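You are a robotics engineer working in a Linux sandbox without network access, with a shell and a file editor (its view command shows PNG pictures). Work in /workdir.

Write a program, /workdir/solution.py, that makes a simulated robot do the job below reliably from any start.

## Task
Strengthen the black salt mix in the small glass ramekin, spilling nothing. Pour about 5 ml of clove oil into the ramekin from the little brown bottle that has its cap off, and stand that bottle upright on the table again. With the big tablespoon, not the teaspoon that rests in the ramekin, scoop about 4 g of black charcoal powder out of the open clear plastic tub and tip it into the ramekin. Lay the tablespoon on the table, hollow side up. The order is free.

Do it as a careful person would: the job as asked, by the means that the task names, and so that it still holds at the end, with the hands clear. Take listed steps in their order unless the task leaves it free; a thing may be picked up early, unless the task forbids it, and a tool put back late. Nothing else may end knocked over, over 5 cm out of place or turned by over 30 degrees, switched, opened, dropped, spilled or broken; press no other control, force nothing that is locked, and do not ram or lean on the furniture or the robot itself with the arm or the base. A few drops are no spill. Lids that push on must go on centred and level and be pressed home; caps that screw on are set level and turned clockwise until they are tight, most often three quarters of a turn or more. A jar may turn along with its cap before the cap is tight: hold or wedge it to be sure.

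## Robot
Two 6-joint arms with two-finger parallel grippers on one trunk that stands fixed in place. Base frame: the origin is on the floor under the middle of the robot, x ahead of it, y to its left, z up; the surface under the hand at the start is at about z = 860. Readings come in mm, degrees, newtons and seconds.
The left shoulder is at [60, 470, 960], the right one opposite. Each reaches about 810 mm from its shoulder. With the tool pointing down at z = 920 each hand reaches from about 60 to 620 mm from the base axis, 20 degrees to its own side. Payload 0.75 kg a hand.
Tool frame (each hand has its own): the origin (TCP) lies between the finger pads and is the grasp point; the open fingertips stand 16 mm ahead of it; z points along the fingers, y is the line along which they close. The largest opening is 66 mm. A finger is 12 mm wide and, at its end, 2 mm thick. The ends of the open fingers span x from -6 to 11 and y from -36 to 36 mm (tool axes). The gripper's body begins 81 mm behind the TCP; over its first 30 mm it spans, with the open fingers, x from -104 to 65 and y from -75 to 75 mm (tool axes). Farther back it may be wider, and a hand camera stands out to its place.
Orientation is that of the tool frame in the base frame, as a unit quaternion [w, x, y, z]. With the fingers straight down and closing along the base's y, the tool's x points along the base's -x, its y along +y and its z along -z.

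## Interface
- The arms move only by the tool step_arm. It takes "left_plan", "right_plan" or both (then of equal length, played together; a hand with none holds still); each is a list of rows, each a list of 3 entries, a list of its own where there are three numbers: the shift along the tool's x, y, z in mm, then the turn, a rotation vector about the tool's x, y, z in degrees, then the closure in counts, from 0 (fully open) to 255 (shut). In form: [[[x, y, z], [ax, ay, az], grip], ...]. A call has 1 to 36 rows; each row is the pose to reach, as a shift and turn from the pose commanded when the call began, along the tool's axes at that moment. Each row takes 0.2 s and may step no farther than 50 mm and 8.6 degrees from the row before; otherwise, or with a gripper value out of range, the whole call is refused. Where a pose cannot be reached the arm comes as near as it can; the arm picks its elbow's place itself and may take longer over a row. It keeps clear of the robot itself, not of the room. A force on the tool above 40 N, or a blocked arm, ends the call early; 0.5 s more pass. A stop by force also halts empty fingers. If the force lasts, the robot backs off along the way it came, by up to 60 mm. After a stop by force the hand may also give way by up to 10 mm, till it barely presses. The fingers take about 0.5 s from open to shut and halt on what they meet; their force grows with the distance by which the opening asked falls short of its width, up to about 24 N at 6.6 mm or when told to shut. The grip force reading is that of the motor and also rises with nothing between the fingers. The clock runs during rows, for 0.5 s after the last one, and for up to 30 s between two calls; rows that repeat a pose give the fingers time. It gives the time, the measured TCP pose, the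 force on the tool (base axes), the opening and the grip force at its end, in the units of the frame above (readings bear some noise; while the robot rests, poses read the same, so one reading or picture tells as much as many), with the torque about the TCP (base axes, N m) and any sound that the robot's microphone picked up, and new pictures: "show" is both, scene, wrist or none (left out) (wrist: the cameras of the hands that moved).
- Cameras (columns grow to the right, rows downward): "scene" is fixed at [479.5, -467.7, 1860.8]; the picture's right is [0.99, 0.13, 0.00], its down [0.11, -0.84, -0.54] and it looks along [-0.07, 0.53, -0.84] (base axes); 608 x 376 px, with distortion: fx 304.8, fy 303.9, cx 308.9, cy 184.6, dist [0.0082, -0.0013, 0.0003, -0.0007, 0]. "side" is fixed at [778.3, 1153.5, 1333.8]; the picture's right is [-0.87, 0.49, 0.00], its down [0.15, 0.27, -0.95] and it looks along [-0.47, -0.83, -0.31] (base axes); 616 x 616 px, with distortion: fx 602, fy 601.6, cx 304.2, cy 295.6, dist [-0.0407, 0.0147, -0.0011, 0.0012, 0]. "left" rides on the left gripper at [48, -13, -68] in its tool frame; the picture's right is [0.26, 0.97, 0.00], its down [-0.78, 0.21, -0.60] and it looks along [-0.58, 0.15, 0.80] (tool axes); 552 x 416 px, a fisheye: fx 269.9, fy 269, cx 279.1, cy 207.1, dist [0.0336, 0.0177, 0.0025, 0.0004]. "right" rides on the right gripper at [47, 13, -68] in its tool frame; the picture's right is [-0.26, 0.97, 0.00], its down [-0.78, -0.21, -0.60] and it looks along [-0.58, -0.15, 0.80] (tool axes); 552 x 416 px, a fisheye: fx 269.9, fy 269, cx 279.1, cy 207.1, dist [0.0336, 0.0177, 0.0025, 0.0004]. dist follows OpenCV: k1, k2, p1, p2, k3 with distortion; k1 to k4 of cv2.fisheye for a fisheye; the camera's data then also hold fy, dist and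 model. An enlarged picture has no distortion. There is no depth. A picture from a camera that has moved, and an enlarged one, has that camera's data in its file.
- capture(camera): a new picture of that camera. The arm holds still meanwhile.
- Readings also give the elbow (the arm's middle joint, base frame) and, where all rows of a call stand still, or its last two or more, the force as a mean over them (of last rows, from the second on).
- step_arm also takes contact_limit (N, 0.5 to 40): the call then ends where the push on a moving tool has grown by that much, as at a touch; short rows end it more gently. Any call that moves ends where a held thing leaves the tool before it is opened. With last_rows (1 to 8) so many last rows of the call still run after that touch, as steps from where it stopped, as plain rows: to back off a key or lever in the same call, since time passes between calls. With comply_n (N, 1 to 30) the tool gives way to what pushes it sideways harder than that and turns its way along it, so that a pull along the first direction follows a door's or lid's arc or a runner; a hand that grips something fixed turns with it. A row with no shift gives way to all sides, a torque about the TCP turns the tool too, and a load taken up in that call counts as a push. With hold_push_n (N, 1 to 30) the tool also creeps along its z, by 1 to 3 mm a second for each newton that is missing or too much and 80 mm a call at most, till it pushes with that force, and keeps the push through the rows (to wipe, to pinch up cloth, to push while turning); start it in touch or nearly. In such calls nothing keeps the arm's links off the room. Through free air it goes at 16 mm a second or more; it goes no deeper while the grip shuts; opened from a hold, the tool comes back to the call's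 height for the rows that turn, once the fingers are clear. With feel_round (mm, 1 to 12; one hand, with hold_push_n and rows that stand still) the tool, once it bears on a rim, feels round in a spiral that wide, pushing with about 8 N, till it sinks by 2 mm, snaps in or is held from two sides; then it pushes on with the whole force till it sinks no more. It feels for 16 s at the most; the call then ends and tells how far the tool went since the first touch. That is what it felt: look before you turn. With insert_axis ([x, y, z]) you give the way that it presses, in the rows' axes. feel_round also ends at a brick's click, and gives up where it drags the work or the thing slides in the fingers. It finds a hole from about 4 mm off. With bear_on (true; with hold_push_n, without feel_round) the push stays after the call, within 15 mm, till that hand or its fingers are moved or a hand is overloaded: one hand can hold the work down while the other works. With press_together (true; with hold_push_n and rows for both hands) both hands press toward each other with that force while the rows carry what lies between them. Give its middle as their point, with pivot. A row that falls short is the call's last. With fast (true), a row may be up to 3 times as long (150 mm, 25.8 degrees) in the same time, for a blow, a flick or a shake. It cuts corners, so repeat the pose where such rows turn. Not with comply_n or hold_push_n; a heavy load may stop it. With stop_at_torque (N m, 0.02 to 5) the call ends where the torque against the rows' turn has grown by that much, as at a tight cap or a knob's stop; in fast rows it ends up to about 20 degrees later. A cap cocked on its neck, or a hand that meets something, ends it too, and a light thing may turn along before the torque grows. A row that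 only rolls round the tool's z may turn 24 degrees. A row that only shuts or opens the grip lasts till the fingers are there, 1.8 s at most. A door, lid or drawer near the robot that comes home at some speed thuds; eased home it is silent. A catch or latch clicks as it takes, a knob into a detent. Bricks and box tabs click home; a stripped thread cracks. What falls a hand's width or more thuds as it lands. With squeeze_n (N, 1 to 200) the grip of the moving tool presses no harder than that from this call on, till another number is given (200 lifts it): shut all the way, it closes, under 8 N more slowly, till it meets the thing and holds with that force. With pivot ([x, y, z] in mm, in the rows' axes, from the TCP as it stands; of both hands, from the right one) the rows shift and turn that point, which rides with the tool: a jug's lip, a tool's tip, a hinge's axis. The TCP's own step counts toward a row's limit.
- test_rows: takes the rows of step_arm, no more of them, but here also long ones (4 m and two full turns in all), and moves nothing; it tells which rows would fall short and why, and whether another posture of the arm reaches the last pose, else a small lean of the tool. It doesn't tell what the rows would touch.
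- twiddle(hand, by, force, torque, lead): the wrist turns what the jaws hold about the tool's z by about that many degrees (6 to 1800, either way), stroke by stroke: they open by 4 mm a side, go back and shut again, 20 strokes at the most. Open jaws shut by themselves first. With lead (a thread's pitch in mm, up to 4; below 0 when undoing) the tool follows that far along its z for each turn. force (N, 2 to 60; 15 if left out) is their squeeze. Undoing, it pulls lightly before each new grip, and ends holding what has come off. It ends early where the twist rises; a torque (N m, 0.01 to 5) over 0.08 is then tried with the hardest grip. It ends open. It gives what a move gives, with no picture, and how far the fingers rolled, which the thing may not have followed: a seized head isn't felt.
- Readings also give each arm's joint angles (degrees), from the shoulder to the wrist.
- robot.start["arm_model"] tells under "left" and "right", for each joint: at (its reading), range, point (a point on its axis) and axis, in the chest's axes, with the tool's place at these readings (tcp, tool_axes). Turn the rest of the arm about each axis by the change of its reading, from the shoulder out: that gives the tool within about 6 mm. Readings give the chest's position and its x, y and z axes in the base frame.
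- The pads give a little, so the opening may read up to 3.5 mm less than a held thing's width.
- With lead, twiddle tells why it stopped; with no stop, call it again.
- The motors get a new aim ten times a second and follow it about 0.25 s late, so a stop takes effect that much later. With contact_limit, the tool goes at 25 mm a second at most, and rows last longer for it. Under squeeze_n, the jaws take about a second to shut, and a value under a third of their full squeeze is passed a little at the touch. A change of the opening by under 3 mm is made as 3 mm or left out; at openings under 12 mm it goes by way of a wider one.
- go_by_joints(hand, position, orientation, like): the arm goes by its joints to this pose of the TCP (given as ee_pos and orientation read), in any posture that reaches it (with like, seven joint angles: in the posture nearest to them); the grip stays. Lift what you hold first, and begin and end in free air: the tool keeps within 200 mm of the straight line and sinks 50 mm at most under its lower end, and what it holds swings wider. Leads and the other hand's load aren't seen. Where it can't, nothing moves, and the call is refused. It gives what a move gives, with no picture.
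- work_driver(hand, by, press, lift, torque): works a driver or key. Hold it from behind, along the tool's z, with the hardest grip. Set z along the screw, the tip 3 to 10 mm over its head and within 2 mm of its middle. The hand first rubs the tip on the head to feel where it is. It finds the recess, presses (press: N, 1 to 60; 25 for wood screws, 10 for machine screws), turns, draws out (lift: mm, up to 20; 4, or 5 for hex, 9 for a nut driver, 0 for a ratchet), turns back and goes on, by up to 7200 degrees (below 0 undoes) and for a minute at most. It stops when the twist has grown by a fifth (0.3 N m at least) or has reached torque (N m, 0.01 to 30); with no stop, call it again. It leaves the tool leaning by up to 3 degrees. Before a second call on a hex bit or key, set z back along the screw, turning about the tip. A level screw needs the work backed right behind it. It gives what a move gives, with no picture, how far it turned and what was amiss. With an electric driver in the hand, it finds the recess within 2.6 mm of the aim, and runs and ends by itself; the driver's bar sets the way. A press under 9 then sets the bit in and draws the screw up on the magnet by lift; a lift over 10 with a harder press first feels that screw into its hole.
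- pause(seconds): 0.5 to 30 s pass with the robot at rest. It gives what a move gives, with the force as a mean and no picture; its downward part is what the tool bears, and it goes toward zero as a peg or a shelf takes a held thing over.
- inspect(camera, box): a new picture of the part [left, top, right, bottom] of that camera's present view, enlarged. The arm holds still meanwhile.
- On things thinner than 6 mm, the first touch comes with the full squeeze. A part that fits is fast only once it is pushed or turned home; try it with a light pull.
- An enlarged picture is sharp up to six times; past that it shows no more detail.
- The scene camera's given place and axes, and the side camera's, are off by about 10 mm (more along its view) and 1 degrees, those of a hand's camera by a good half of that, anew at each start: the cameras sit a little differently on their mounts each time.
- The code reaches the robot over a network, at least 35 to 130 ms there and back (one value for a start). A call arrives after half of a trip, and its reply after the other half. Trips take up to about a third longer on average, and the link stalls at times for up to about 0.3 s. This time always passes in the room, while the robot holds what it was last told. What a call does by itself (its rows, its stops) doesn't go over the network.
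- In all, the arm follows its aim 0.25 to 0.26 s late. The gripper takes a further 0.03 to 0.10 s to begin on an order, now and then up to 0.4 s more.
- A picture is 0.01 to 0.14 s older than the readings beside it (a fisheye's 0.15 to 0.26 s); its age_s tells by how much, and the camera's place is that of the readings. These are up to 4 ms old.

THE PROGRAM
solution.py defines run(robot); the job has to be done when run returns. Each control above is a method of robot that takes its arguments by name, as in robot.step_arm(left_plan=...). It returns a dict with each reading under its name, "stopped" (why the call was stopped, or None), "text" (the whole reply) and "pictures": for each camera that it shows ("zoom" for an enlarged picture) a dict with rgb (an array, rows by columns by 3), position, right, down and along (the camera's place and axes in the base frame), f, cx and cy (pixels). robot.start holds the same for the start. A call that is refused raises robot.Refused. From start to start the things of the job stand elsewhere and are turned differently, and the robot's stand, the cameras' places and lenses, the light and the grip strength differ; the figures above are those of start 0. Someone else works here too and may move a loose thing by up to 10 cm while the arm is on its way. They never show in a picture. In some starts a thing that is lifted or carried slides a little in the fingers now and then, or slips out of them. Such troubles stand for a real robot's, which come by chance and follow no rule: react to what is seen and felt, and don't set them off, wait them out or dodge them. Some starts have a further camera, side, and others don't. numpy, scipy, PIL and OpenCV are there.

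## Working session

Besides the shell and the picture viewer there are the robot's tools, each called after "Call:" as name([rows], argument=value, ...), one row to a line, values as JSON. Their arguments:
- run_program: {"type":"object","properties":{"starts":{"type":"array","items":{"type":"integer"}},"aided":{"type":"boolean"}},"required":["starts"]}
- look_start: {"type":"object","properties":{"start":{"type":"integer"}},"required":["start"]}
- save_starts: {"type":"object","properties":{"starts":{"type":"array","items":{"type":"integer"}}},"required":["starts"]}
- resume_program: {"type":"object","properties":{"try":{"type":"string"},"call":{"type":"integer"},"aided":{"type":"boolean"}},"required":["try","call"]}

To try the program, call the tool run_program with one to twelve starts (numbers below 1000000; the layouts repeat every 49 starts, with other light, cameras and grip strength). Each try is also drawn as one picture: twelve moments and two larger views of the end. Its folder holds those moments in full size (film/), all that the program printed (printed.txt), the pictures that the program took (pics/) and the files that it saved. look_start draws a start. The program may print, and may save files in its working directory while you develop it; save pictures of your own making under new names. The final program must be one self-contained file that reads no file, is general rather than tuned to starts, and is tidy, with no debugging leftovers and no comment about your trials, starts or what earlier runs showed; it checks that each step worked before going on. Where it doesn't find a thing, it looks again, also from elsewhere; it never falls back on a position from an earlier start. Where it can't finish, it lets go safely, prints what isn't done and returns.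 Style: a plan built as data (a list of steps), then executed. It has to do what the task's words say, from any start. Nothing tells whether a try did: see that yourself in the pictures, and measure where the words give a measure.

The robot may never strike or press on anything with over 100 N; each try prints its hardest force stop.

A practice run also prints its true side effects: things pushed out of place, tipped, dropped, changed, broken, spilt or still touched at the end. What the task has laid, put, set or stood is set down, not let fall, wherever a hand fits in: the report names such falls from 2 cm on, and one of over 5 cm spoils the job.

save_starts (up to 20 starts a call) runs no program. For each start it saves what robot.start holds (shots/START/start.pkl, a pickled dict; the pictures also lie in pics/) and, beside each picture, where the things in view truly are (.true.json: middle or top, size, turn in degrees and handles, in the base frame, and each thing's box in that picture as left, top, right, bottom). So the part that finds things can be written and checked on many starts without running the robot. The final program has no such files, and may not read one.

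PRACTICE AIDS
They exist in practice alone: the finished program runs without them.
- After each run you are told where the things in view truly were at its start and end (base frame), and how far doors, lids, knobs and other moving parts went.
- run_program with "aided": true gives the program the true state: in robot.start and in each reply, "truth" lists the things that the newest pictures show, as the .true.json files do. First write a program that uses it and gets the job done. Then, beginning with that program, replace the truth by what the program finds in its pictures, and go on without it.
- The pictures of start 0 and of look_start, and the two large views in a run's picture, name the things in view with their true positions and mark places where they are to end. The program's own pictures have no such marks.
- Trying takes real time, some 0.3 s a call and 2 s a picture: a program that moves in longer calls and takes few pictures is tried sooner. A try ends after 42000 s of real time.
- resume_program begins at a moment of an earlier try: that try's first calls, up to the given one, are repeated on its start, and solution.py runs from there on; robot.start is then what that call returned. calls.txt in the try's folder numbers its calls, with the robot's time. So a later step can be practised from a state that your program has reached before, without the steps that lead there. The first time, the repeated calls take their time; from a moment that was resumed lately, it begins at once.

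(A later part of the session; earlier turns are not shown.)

View /workdir/v/a.jpg

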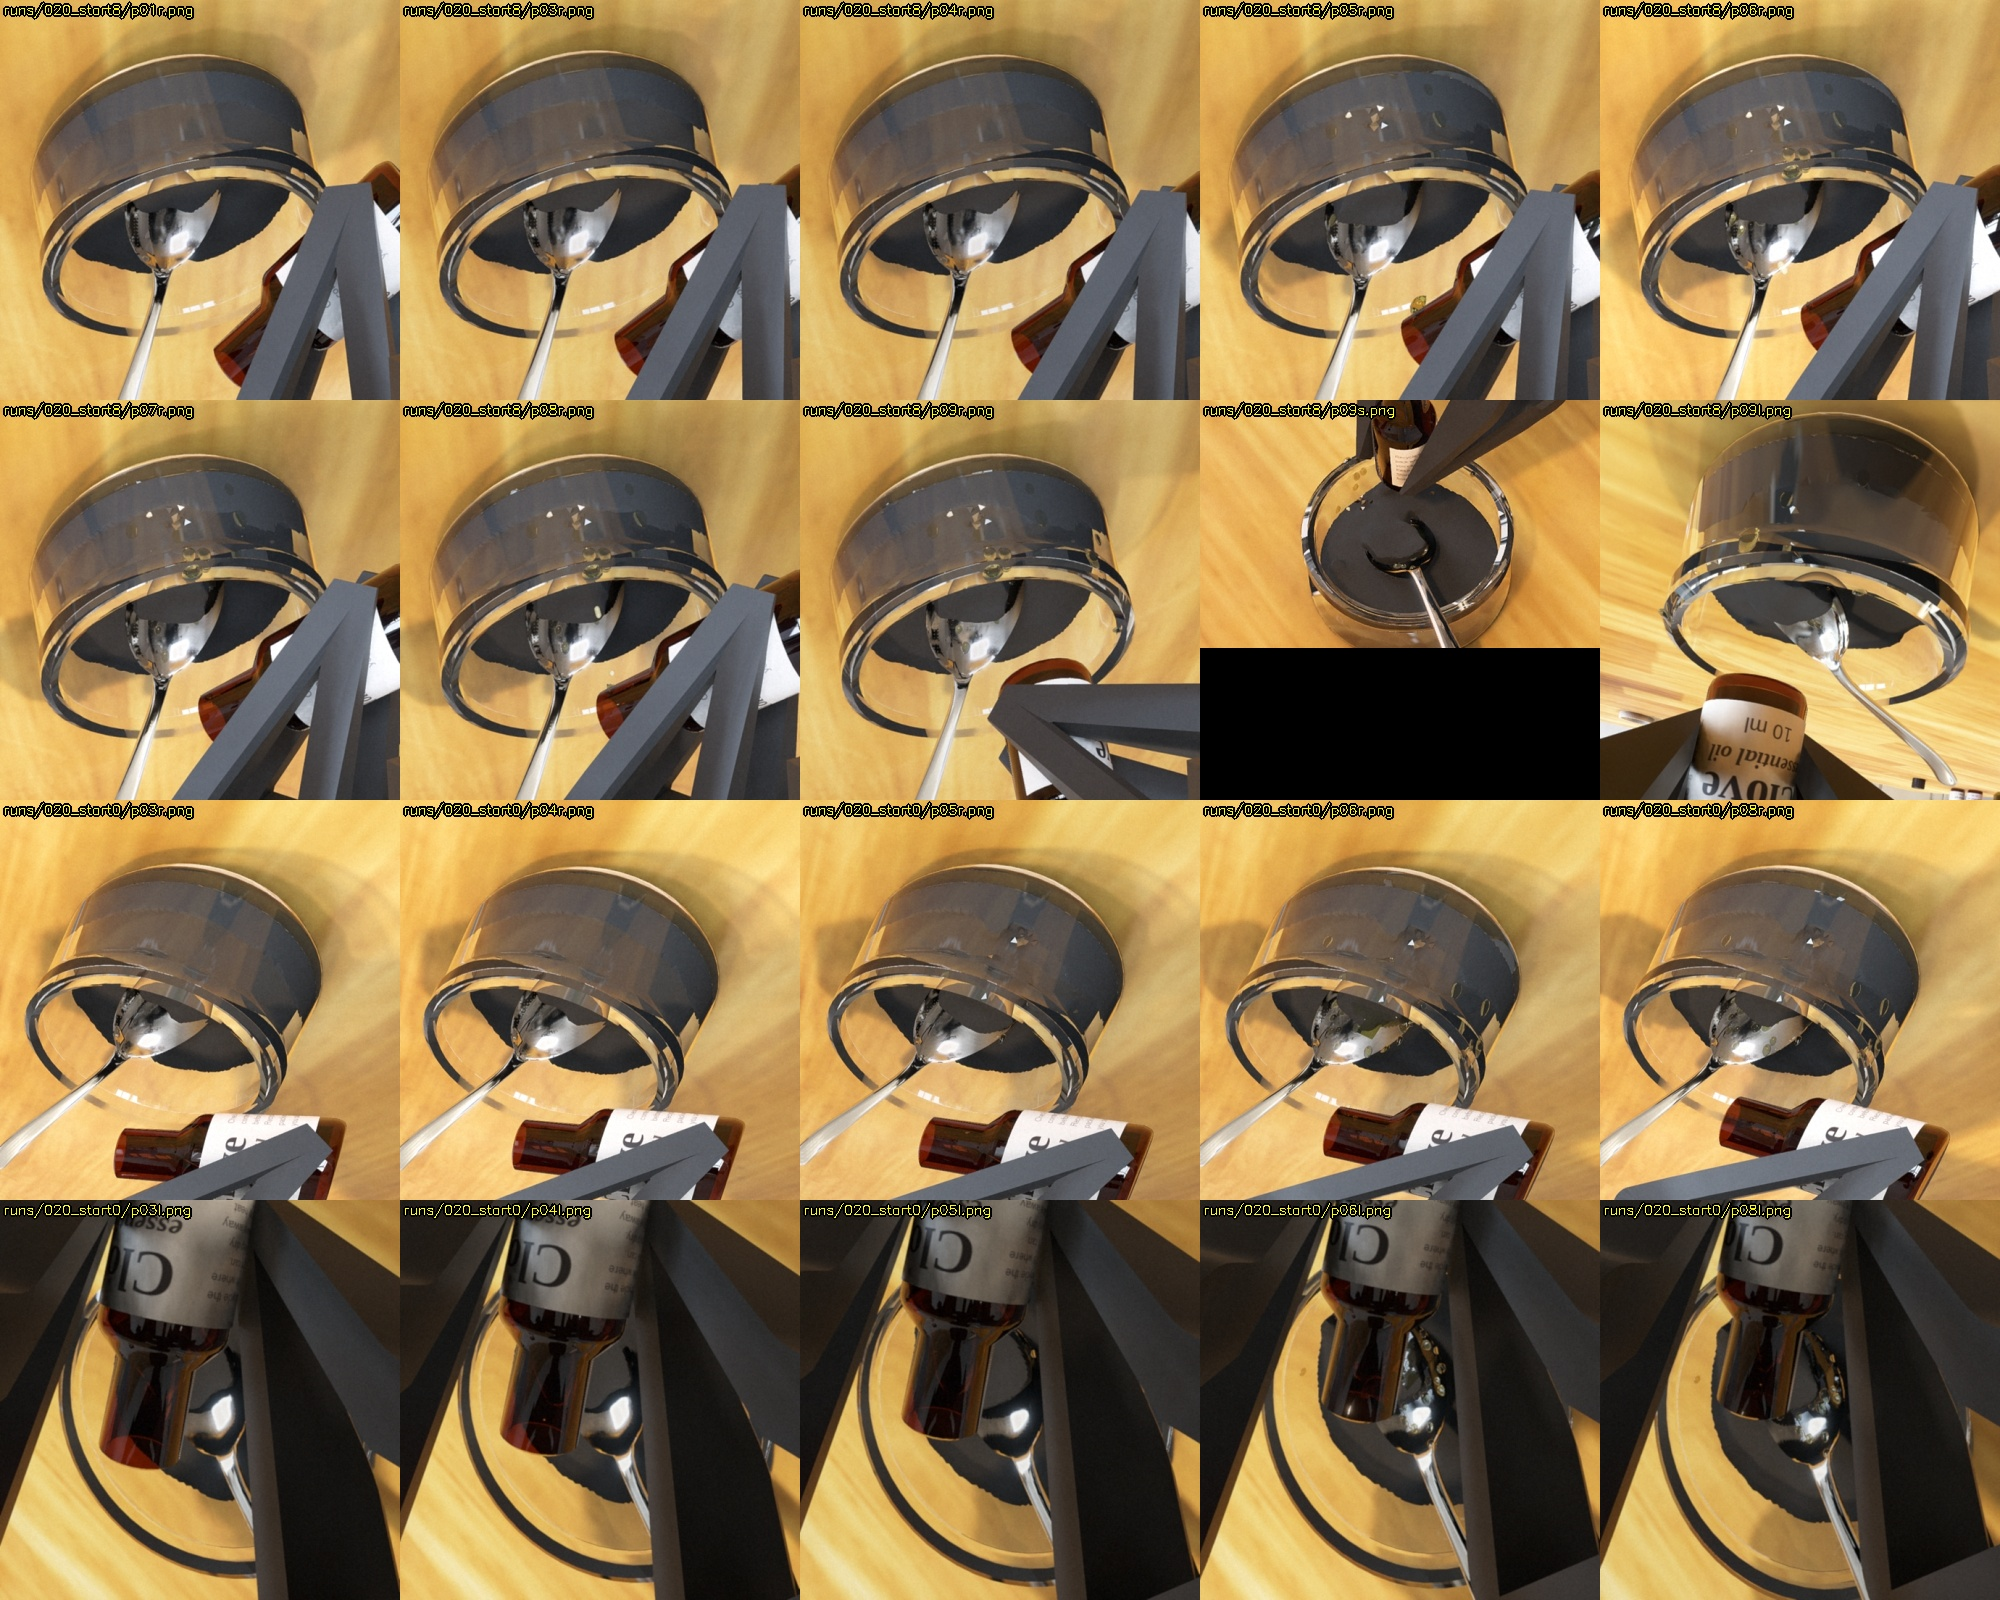

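View /workdir/v/b.jpg

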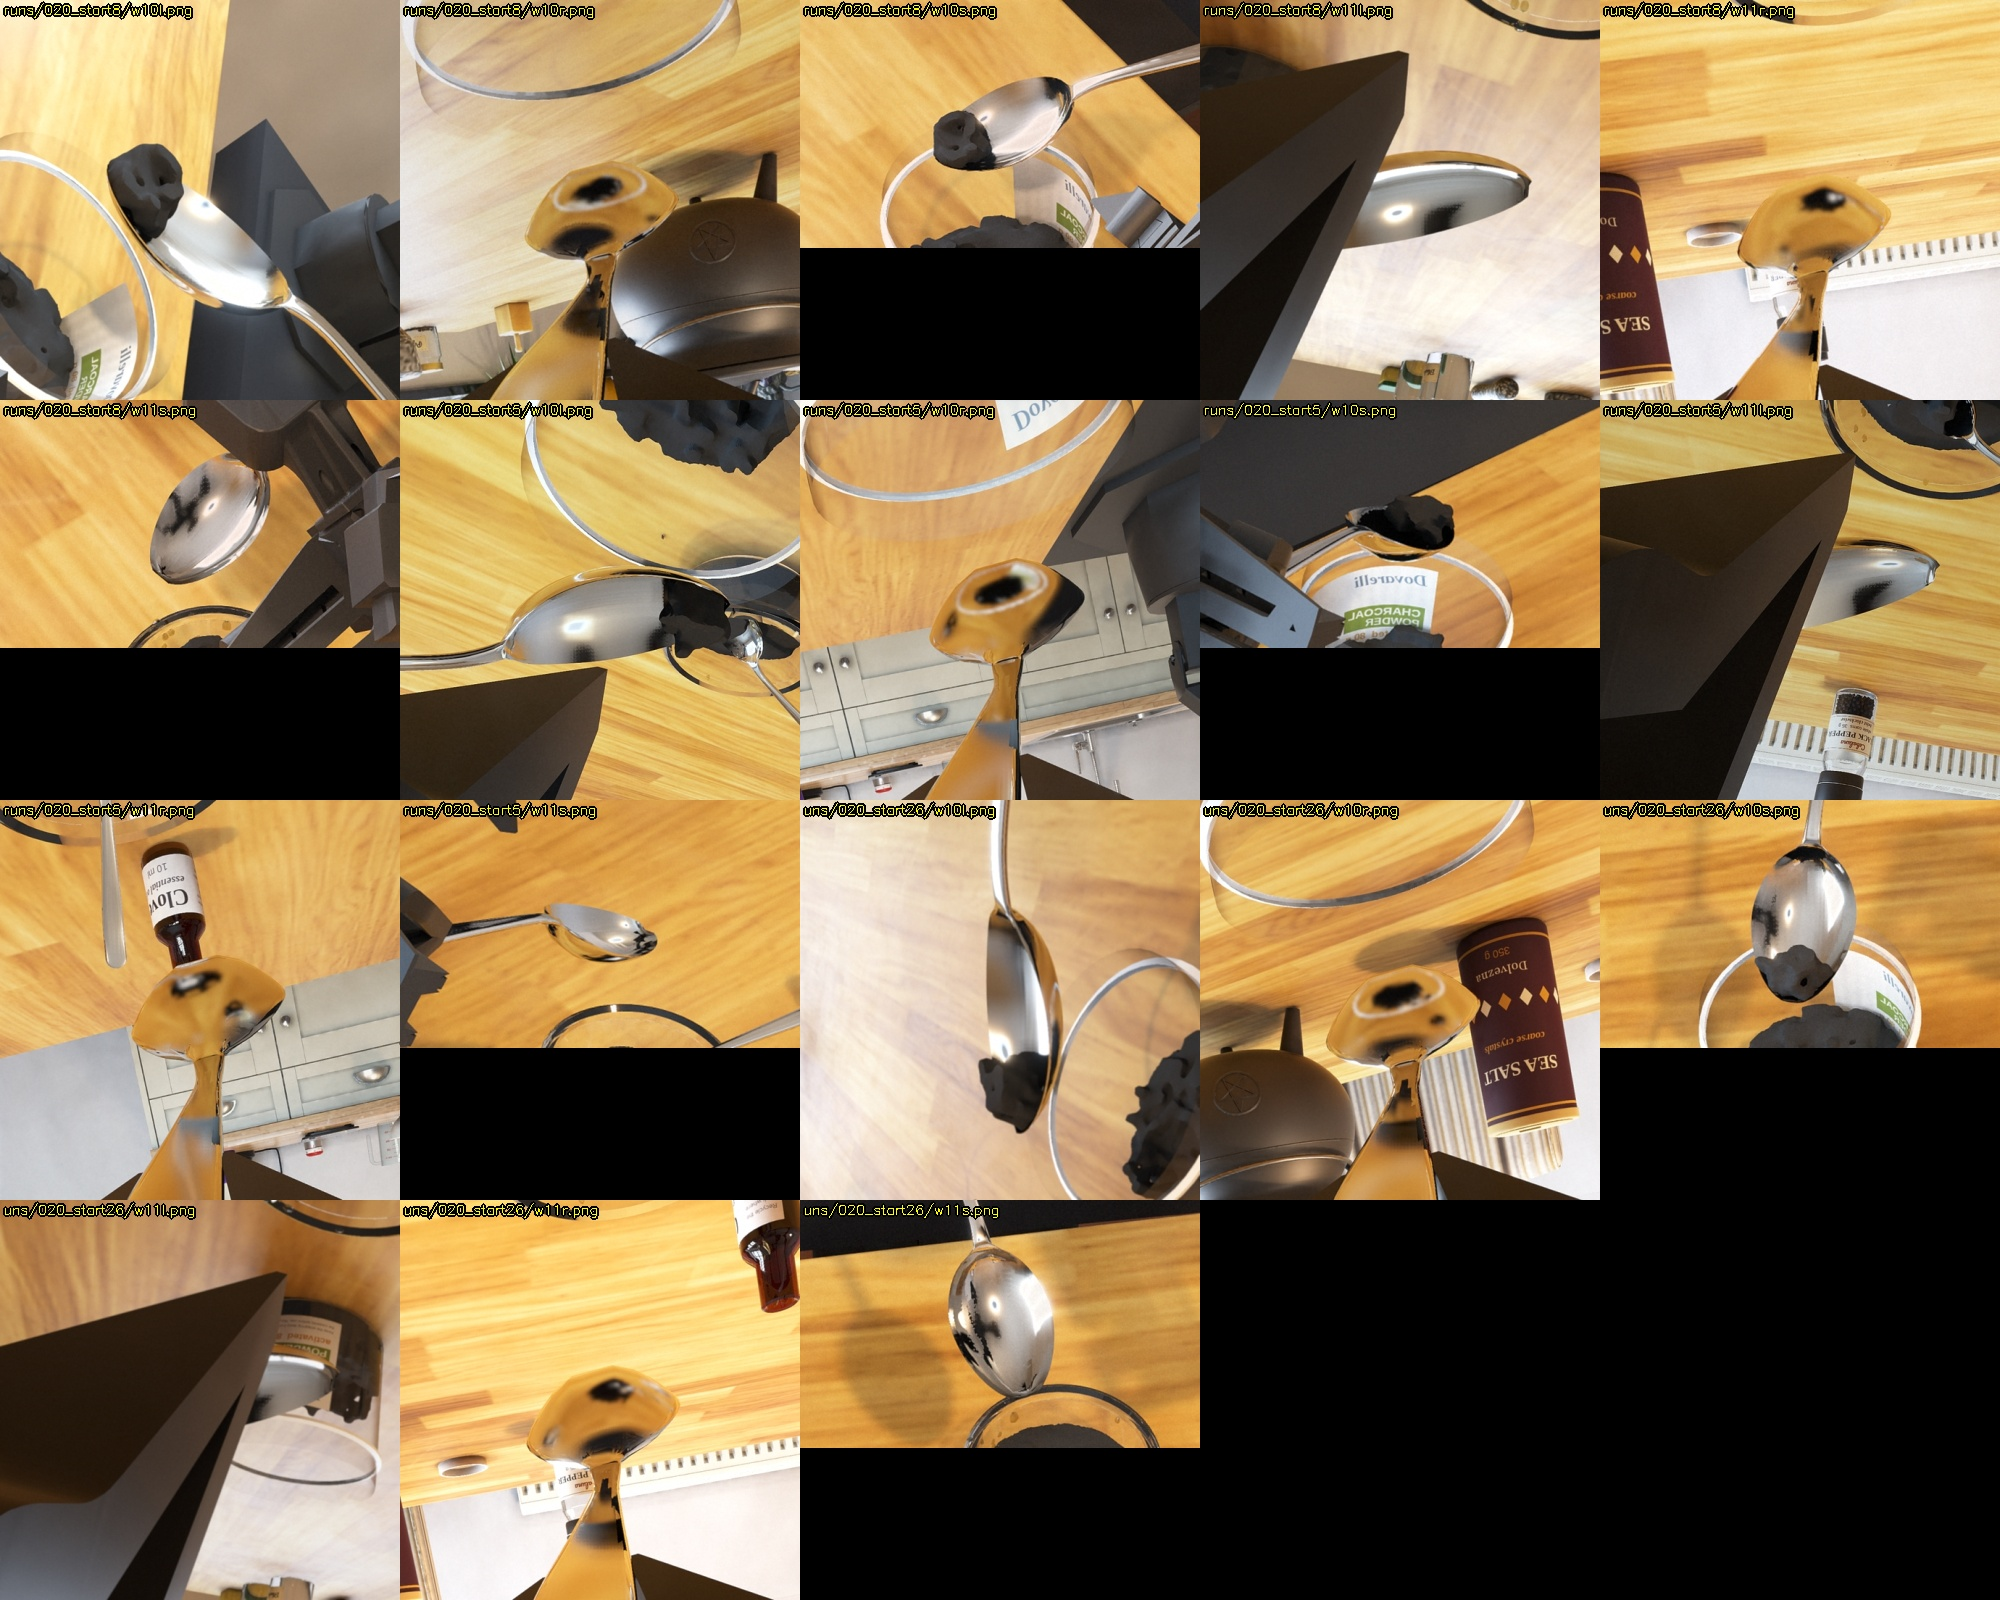

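```bash
cd /workdir
ls -la --time-style=full-iso runs/020_start8/{f*.jpg,p*r.png,w*r.png} | awk '{print substr($7,1,8),$9}' | sort | sed 's/runs.020_start8.//' | tr '\n' ' '; for s in 5 26 0; do grep -E "ease|spoon|tilt 9" runs/020_start$s/out.txt | grep -v "spoon s 0" | cut -c1-130; echo; done
```

```text
11:56:31 f001_tub.jpg 11:56:33 f002_ramekin.jpg 11:56:35 f003_bottle.jpg 11:56:40 f004_spoon.jpg 11:56:46 f005_tub.jpg 11:56:47 f006_ramekin.jpg 11:56:49 f007_bottle.jpg 11:56:50 f008_spoon.jpg 11:56:54 f009_bottle.jpg 11:57:11 f010_bottle.jpg 11:57:29 f011_tub.jpg 11:57:31 f012_ramekin.jpg 11:57:32 f013_spoon.jpg 11:57:35 f014_bottle.jpg 11:57:59 f015_bottle.jpg 11:58:18 p01r.png 11:58:35 p02r.png 11:58:55 p03r.png 11:59:17 p04r.png 11:59:56 p05r.png 12:01:02 p06r.png 12:02:14 p07r.png 12:03:34 p08r.png 12:06:37 p09r.png 12:07:06 f016_bottle.jpg 12:07:48 f017_tub.jpg 12:07:49 f018_ramekin.jpg 12:07:49 f019_spoon.jpg 12:07:58 f020_bottle.jpg 12:08:11 f021_bottle.jpg 12:08:25 f022_tub.jpg 12:08:25 f023_ramekin.jpg 12:08:26 f024_bottle.jpg 12:08:28 f025_spoon.jpg 12:08:31 f026_spoon.jpg 12:08:57 f027_spoon.jpg 12:09:19 f028_tub.jpg 12:09:20 f029_ramekin.jpg 12:09:21 f030_bottle.jpg 12:09:23 f031_spoon.jpg 12:09:50 f032_spoon.jpg 12:09:52 w10r.png 12:10:35 f033_tub.jpg 12:10:38 f034_ramekin.jpg 12:10:39 f035_bottle.jpg 12:10:40 f036_spoon.jpg 12:12:06 w11r.png 12:12:08 f037_spoon.jpg 12:12:48 f038_tub.jpg 12:12:48 f039_ramekin.jpg 12:12:49 f040_bottle.jpg 12:13:09 f041_spoon.jpg > search [['tub', 'ramekin', 'bottle', 'spoon']] call 59
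   cand spoon [(541, -171, 0.89), (832, 660, 0.28)]
   ease left [-0.7 -2.9 -2.3] F [-3.5  0.8 -1.9]
   ease left [-1.1 -2.  -0.2] F [-7.6 -1.5 -3.1]
   tilt 91.0
   tilt 93.0
   ease left [0.2 0.1 0.3] F [ 7.6  2.  -1.5]
   ease left [ 0.6 -0.2  1.3] F [-2.7 -1.  -2.1]
STEP take the tablespoon call 185 t 210.9
> grasp_spoon [True] call 187
   fit 25 call 195 spoon sr 0.62 at [ 540.8 -168.1  860. ] d [0.9 0.1 0. ] [ 0.   0.  -0.3]
   ease right [-1.4 -2.4 -3.8] F [-11.1  -3.1  -4.8]
   fit 26 call 199 spoon sr 0.60 at [ 540.8 -168.1  860. ] d [-0.  0.  0.] [0.  0.  0.3]
   ease right [-1.3  1.1  2.8] F [9.4 0.1 1.6]
   fit 27 call 211 spoon sr 0.42 at [ 544.7 -163.1 1016.1] d [ 0.6 -0.4 -2.1] [-1.  -2.7  0.2]
   fit 31 call 223 spoon srl 0.49 at [ 356.1   57.1 1004.6] d [-0.6  0.8 -0.4] [ 1.5 -0.1 -0.9]
   fit 32 call 229 spoon srl 0.47 at [ 354.5   56.8 1000.1] d [ 0.9  0.7 -0. ] [ 2.2 -0.7  0.6]
   fit 35 call 244 spoon sr 0.48 at [439.  129.6 991.7] d [-1.3 -0.6 -0.6] [-0.6 -0.5 -0.5]
   ease right [-0.2 -0.5 -3.1] F [-7.2 -6.2 -4.8]
STEP lay the tablespoon on the table call 255 t 299.6
   fit 36 call 257 spoon sr 0.45 at [437.9 136.3 998.2] d [0.2 0.  0.2] [-0.3 -0.1 -0.2]
   ease right [ 1.2 -1.2 -0.2] F [-6.7 -0.9 -3.9]
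   fit 40 call 274 spoon sr 0.60 at [ 519.9 -160.7  860. ] d [-0.7  0.2  0. ] [0.  0.  1.1]

> search [['tub', 'ramekin', 'bottle', 'spoon']] call 59
   cand spoon [(415, -423, 0.68), (889, 594, 0.23)]
   fit 4 call 71 spoon sr 0.61 at [ 419.9 -427.4  860. ] d [6.3 2.1 0. ] [0.  0.  0.7]
   ease left [-1.4  0.2 -6.8] F [-10.7   4.   -3.6]
   ease left [-1.  -1.4  2.3] F [ 21.7 -10.3  -2.7]
   tilt 90.9
   tilt 93.0
   ease left [-2.   0.3 -3.9] F [15.9 -7.8 -1.4]
   ease left [-0.2 -0.5  2. ] F [ 9.  -3.2 -1. ]
STEP take the tablespoon call 186 t 211.0
> grasp_spoon [True] call 188
   fit 24 call 196 spoon sr 0.58 at [ 421.1 -427.9  860. ] d [2.1 0.7 0. ] [0.  0.  0.7]
   ease right [ 0.7 -4.5 -0.4] F [ 2.   1.6 -1.2]
   fit 25 call 200 spoon sr 0.58 at [ 420.  -426.7  860. ] d [-1.6 -0.3  0. ] [0.  0.  0.1]
   ease right [-0.8 -0.9  2.2] F [-2.   1.  -2.1]
   fit 26 call 212 spoon sr 0.47 at [ 422.7 -436.1 1014.3] d [ 2.9 -0.4 -2.2] [ 0.3 -3.4  0.5]
   fit 30 call 224 spoon srl 0.46 at [ 387.5 -153.4 1000. ] d [1.7 0.8 0. ] [ 0.9 -0.1 -0.3]
   fit 31 call 230 spoon srl 0.47 at [ 385.8 -153.2 1002. ] d [ 0.1  0.8 -0.1] [ 1.2 -0.3 -0.3]
   fit 35 call 246 spoon sr 0.52 at [338.4 -29.3 993.5] d [ 0.1  0.  -0.6] [0.5 0.1 0. ]
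   ease right [-0.1  0.5 -0.7] F [-0.7  4.8 -1.5]
STEP lay the tablespoon on the table call 257 t 303.6
   fit 36 call 259 spoon sr 0.51 at [342.1 -30.9 995.7] d [ 0.9 -0.6  1.2] [-0.4 -0.9 -0.3]
   ease right [ 0.1 -0.6  0.9] F [-3.3 -2.2 -2.5]
   fit 40 call 276 spoon sr 0.55 at [ 418.6 -422.6  860. ] d [-4.2  0.9  0. ] [0.  0.  1.5]

> search [['tub', 'ramekin', 'bottle', 'spoon']] call 59
   cand spoon [(586, -231, 0.77), (889, 621, 0.24), (886, 645, 0.23)]
   ease left [ 1.1 -2.6 -0.5] F [ 0.   1.1 -1.4]
   ease left [-0.8 -0.7  0.2] F [-2.6 -0.2 -2.7]
   tilt 91.3
   tilt 92.6
   ease left [-2.  -0.  -1.2] F [-1.8 -1.3 -1.8]
   ease left [2.1 1.7 3.6] F [ 1.9 -0.4 -0.4]
STEP take the tablespoon call 187 t 221.2
> grasp_spoon [False] call 189
   fit 25 call 196 spoon r 0.72 at [ 587.2 -236.3  860. ] d [0.3 1.1 0. ] [0.  0.  0.1]
   ease right [-0.5  0.7  6.7] F [3.6 1.  0.7]
   fit 26 call 199 spoon r 0.70 at [ 586.4 -236.3  860. ] d [ 0.1 -0.7  0. ] [ 0.  0. -0.]
   ease right [ 0.3 -1.5  1.3] F [10.7  5.4  2.8]
   fit 27 call 205 spoon  0.00 at [ 586.1 -239.5  954.1] d [0. 0. 0.] [0. 0. 0.]
! grasp_spoon the spoon is not seen in the fingers
Could not take the tablespoon: the spoon is not seen in the fingers
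Not done: scoop the charcoal; tip the charcoal into the ramekin; lay the tablespoon on the table
```

```bash
cd /workdir && wc -l src/*.py && ls
```

```text
  223 src/a_geom.py
  238 src/b_arm.py
  174 src/c_calib.py
   48 src/d_shapes.py
  230 src/e_vision.py
  186 src/f_plan.py
  125 src/g_moves.py
  152 src/h_eyes.py
  277 src/i_job.py
   41 src/z_run.py
 1694 total
__pycache__
build.sh
cal
caltest.py
dettest.py
dev.py
fake.py
fit.py
fit2.py
fits
fr.py
harness.py
lib.py
mont.py
pics
replay.py
runs
sfm.py
sfm2.py
shots
show.py
sim.py
simstubs.py
solution.py
src
start0
t.py
t2.py
t3.py
v
```

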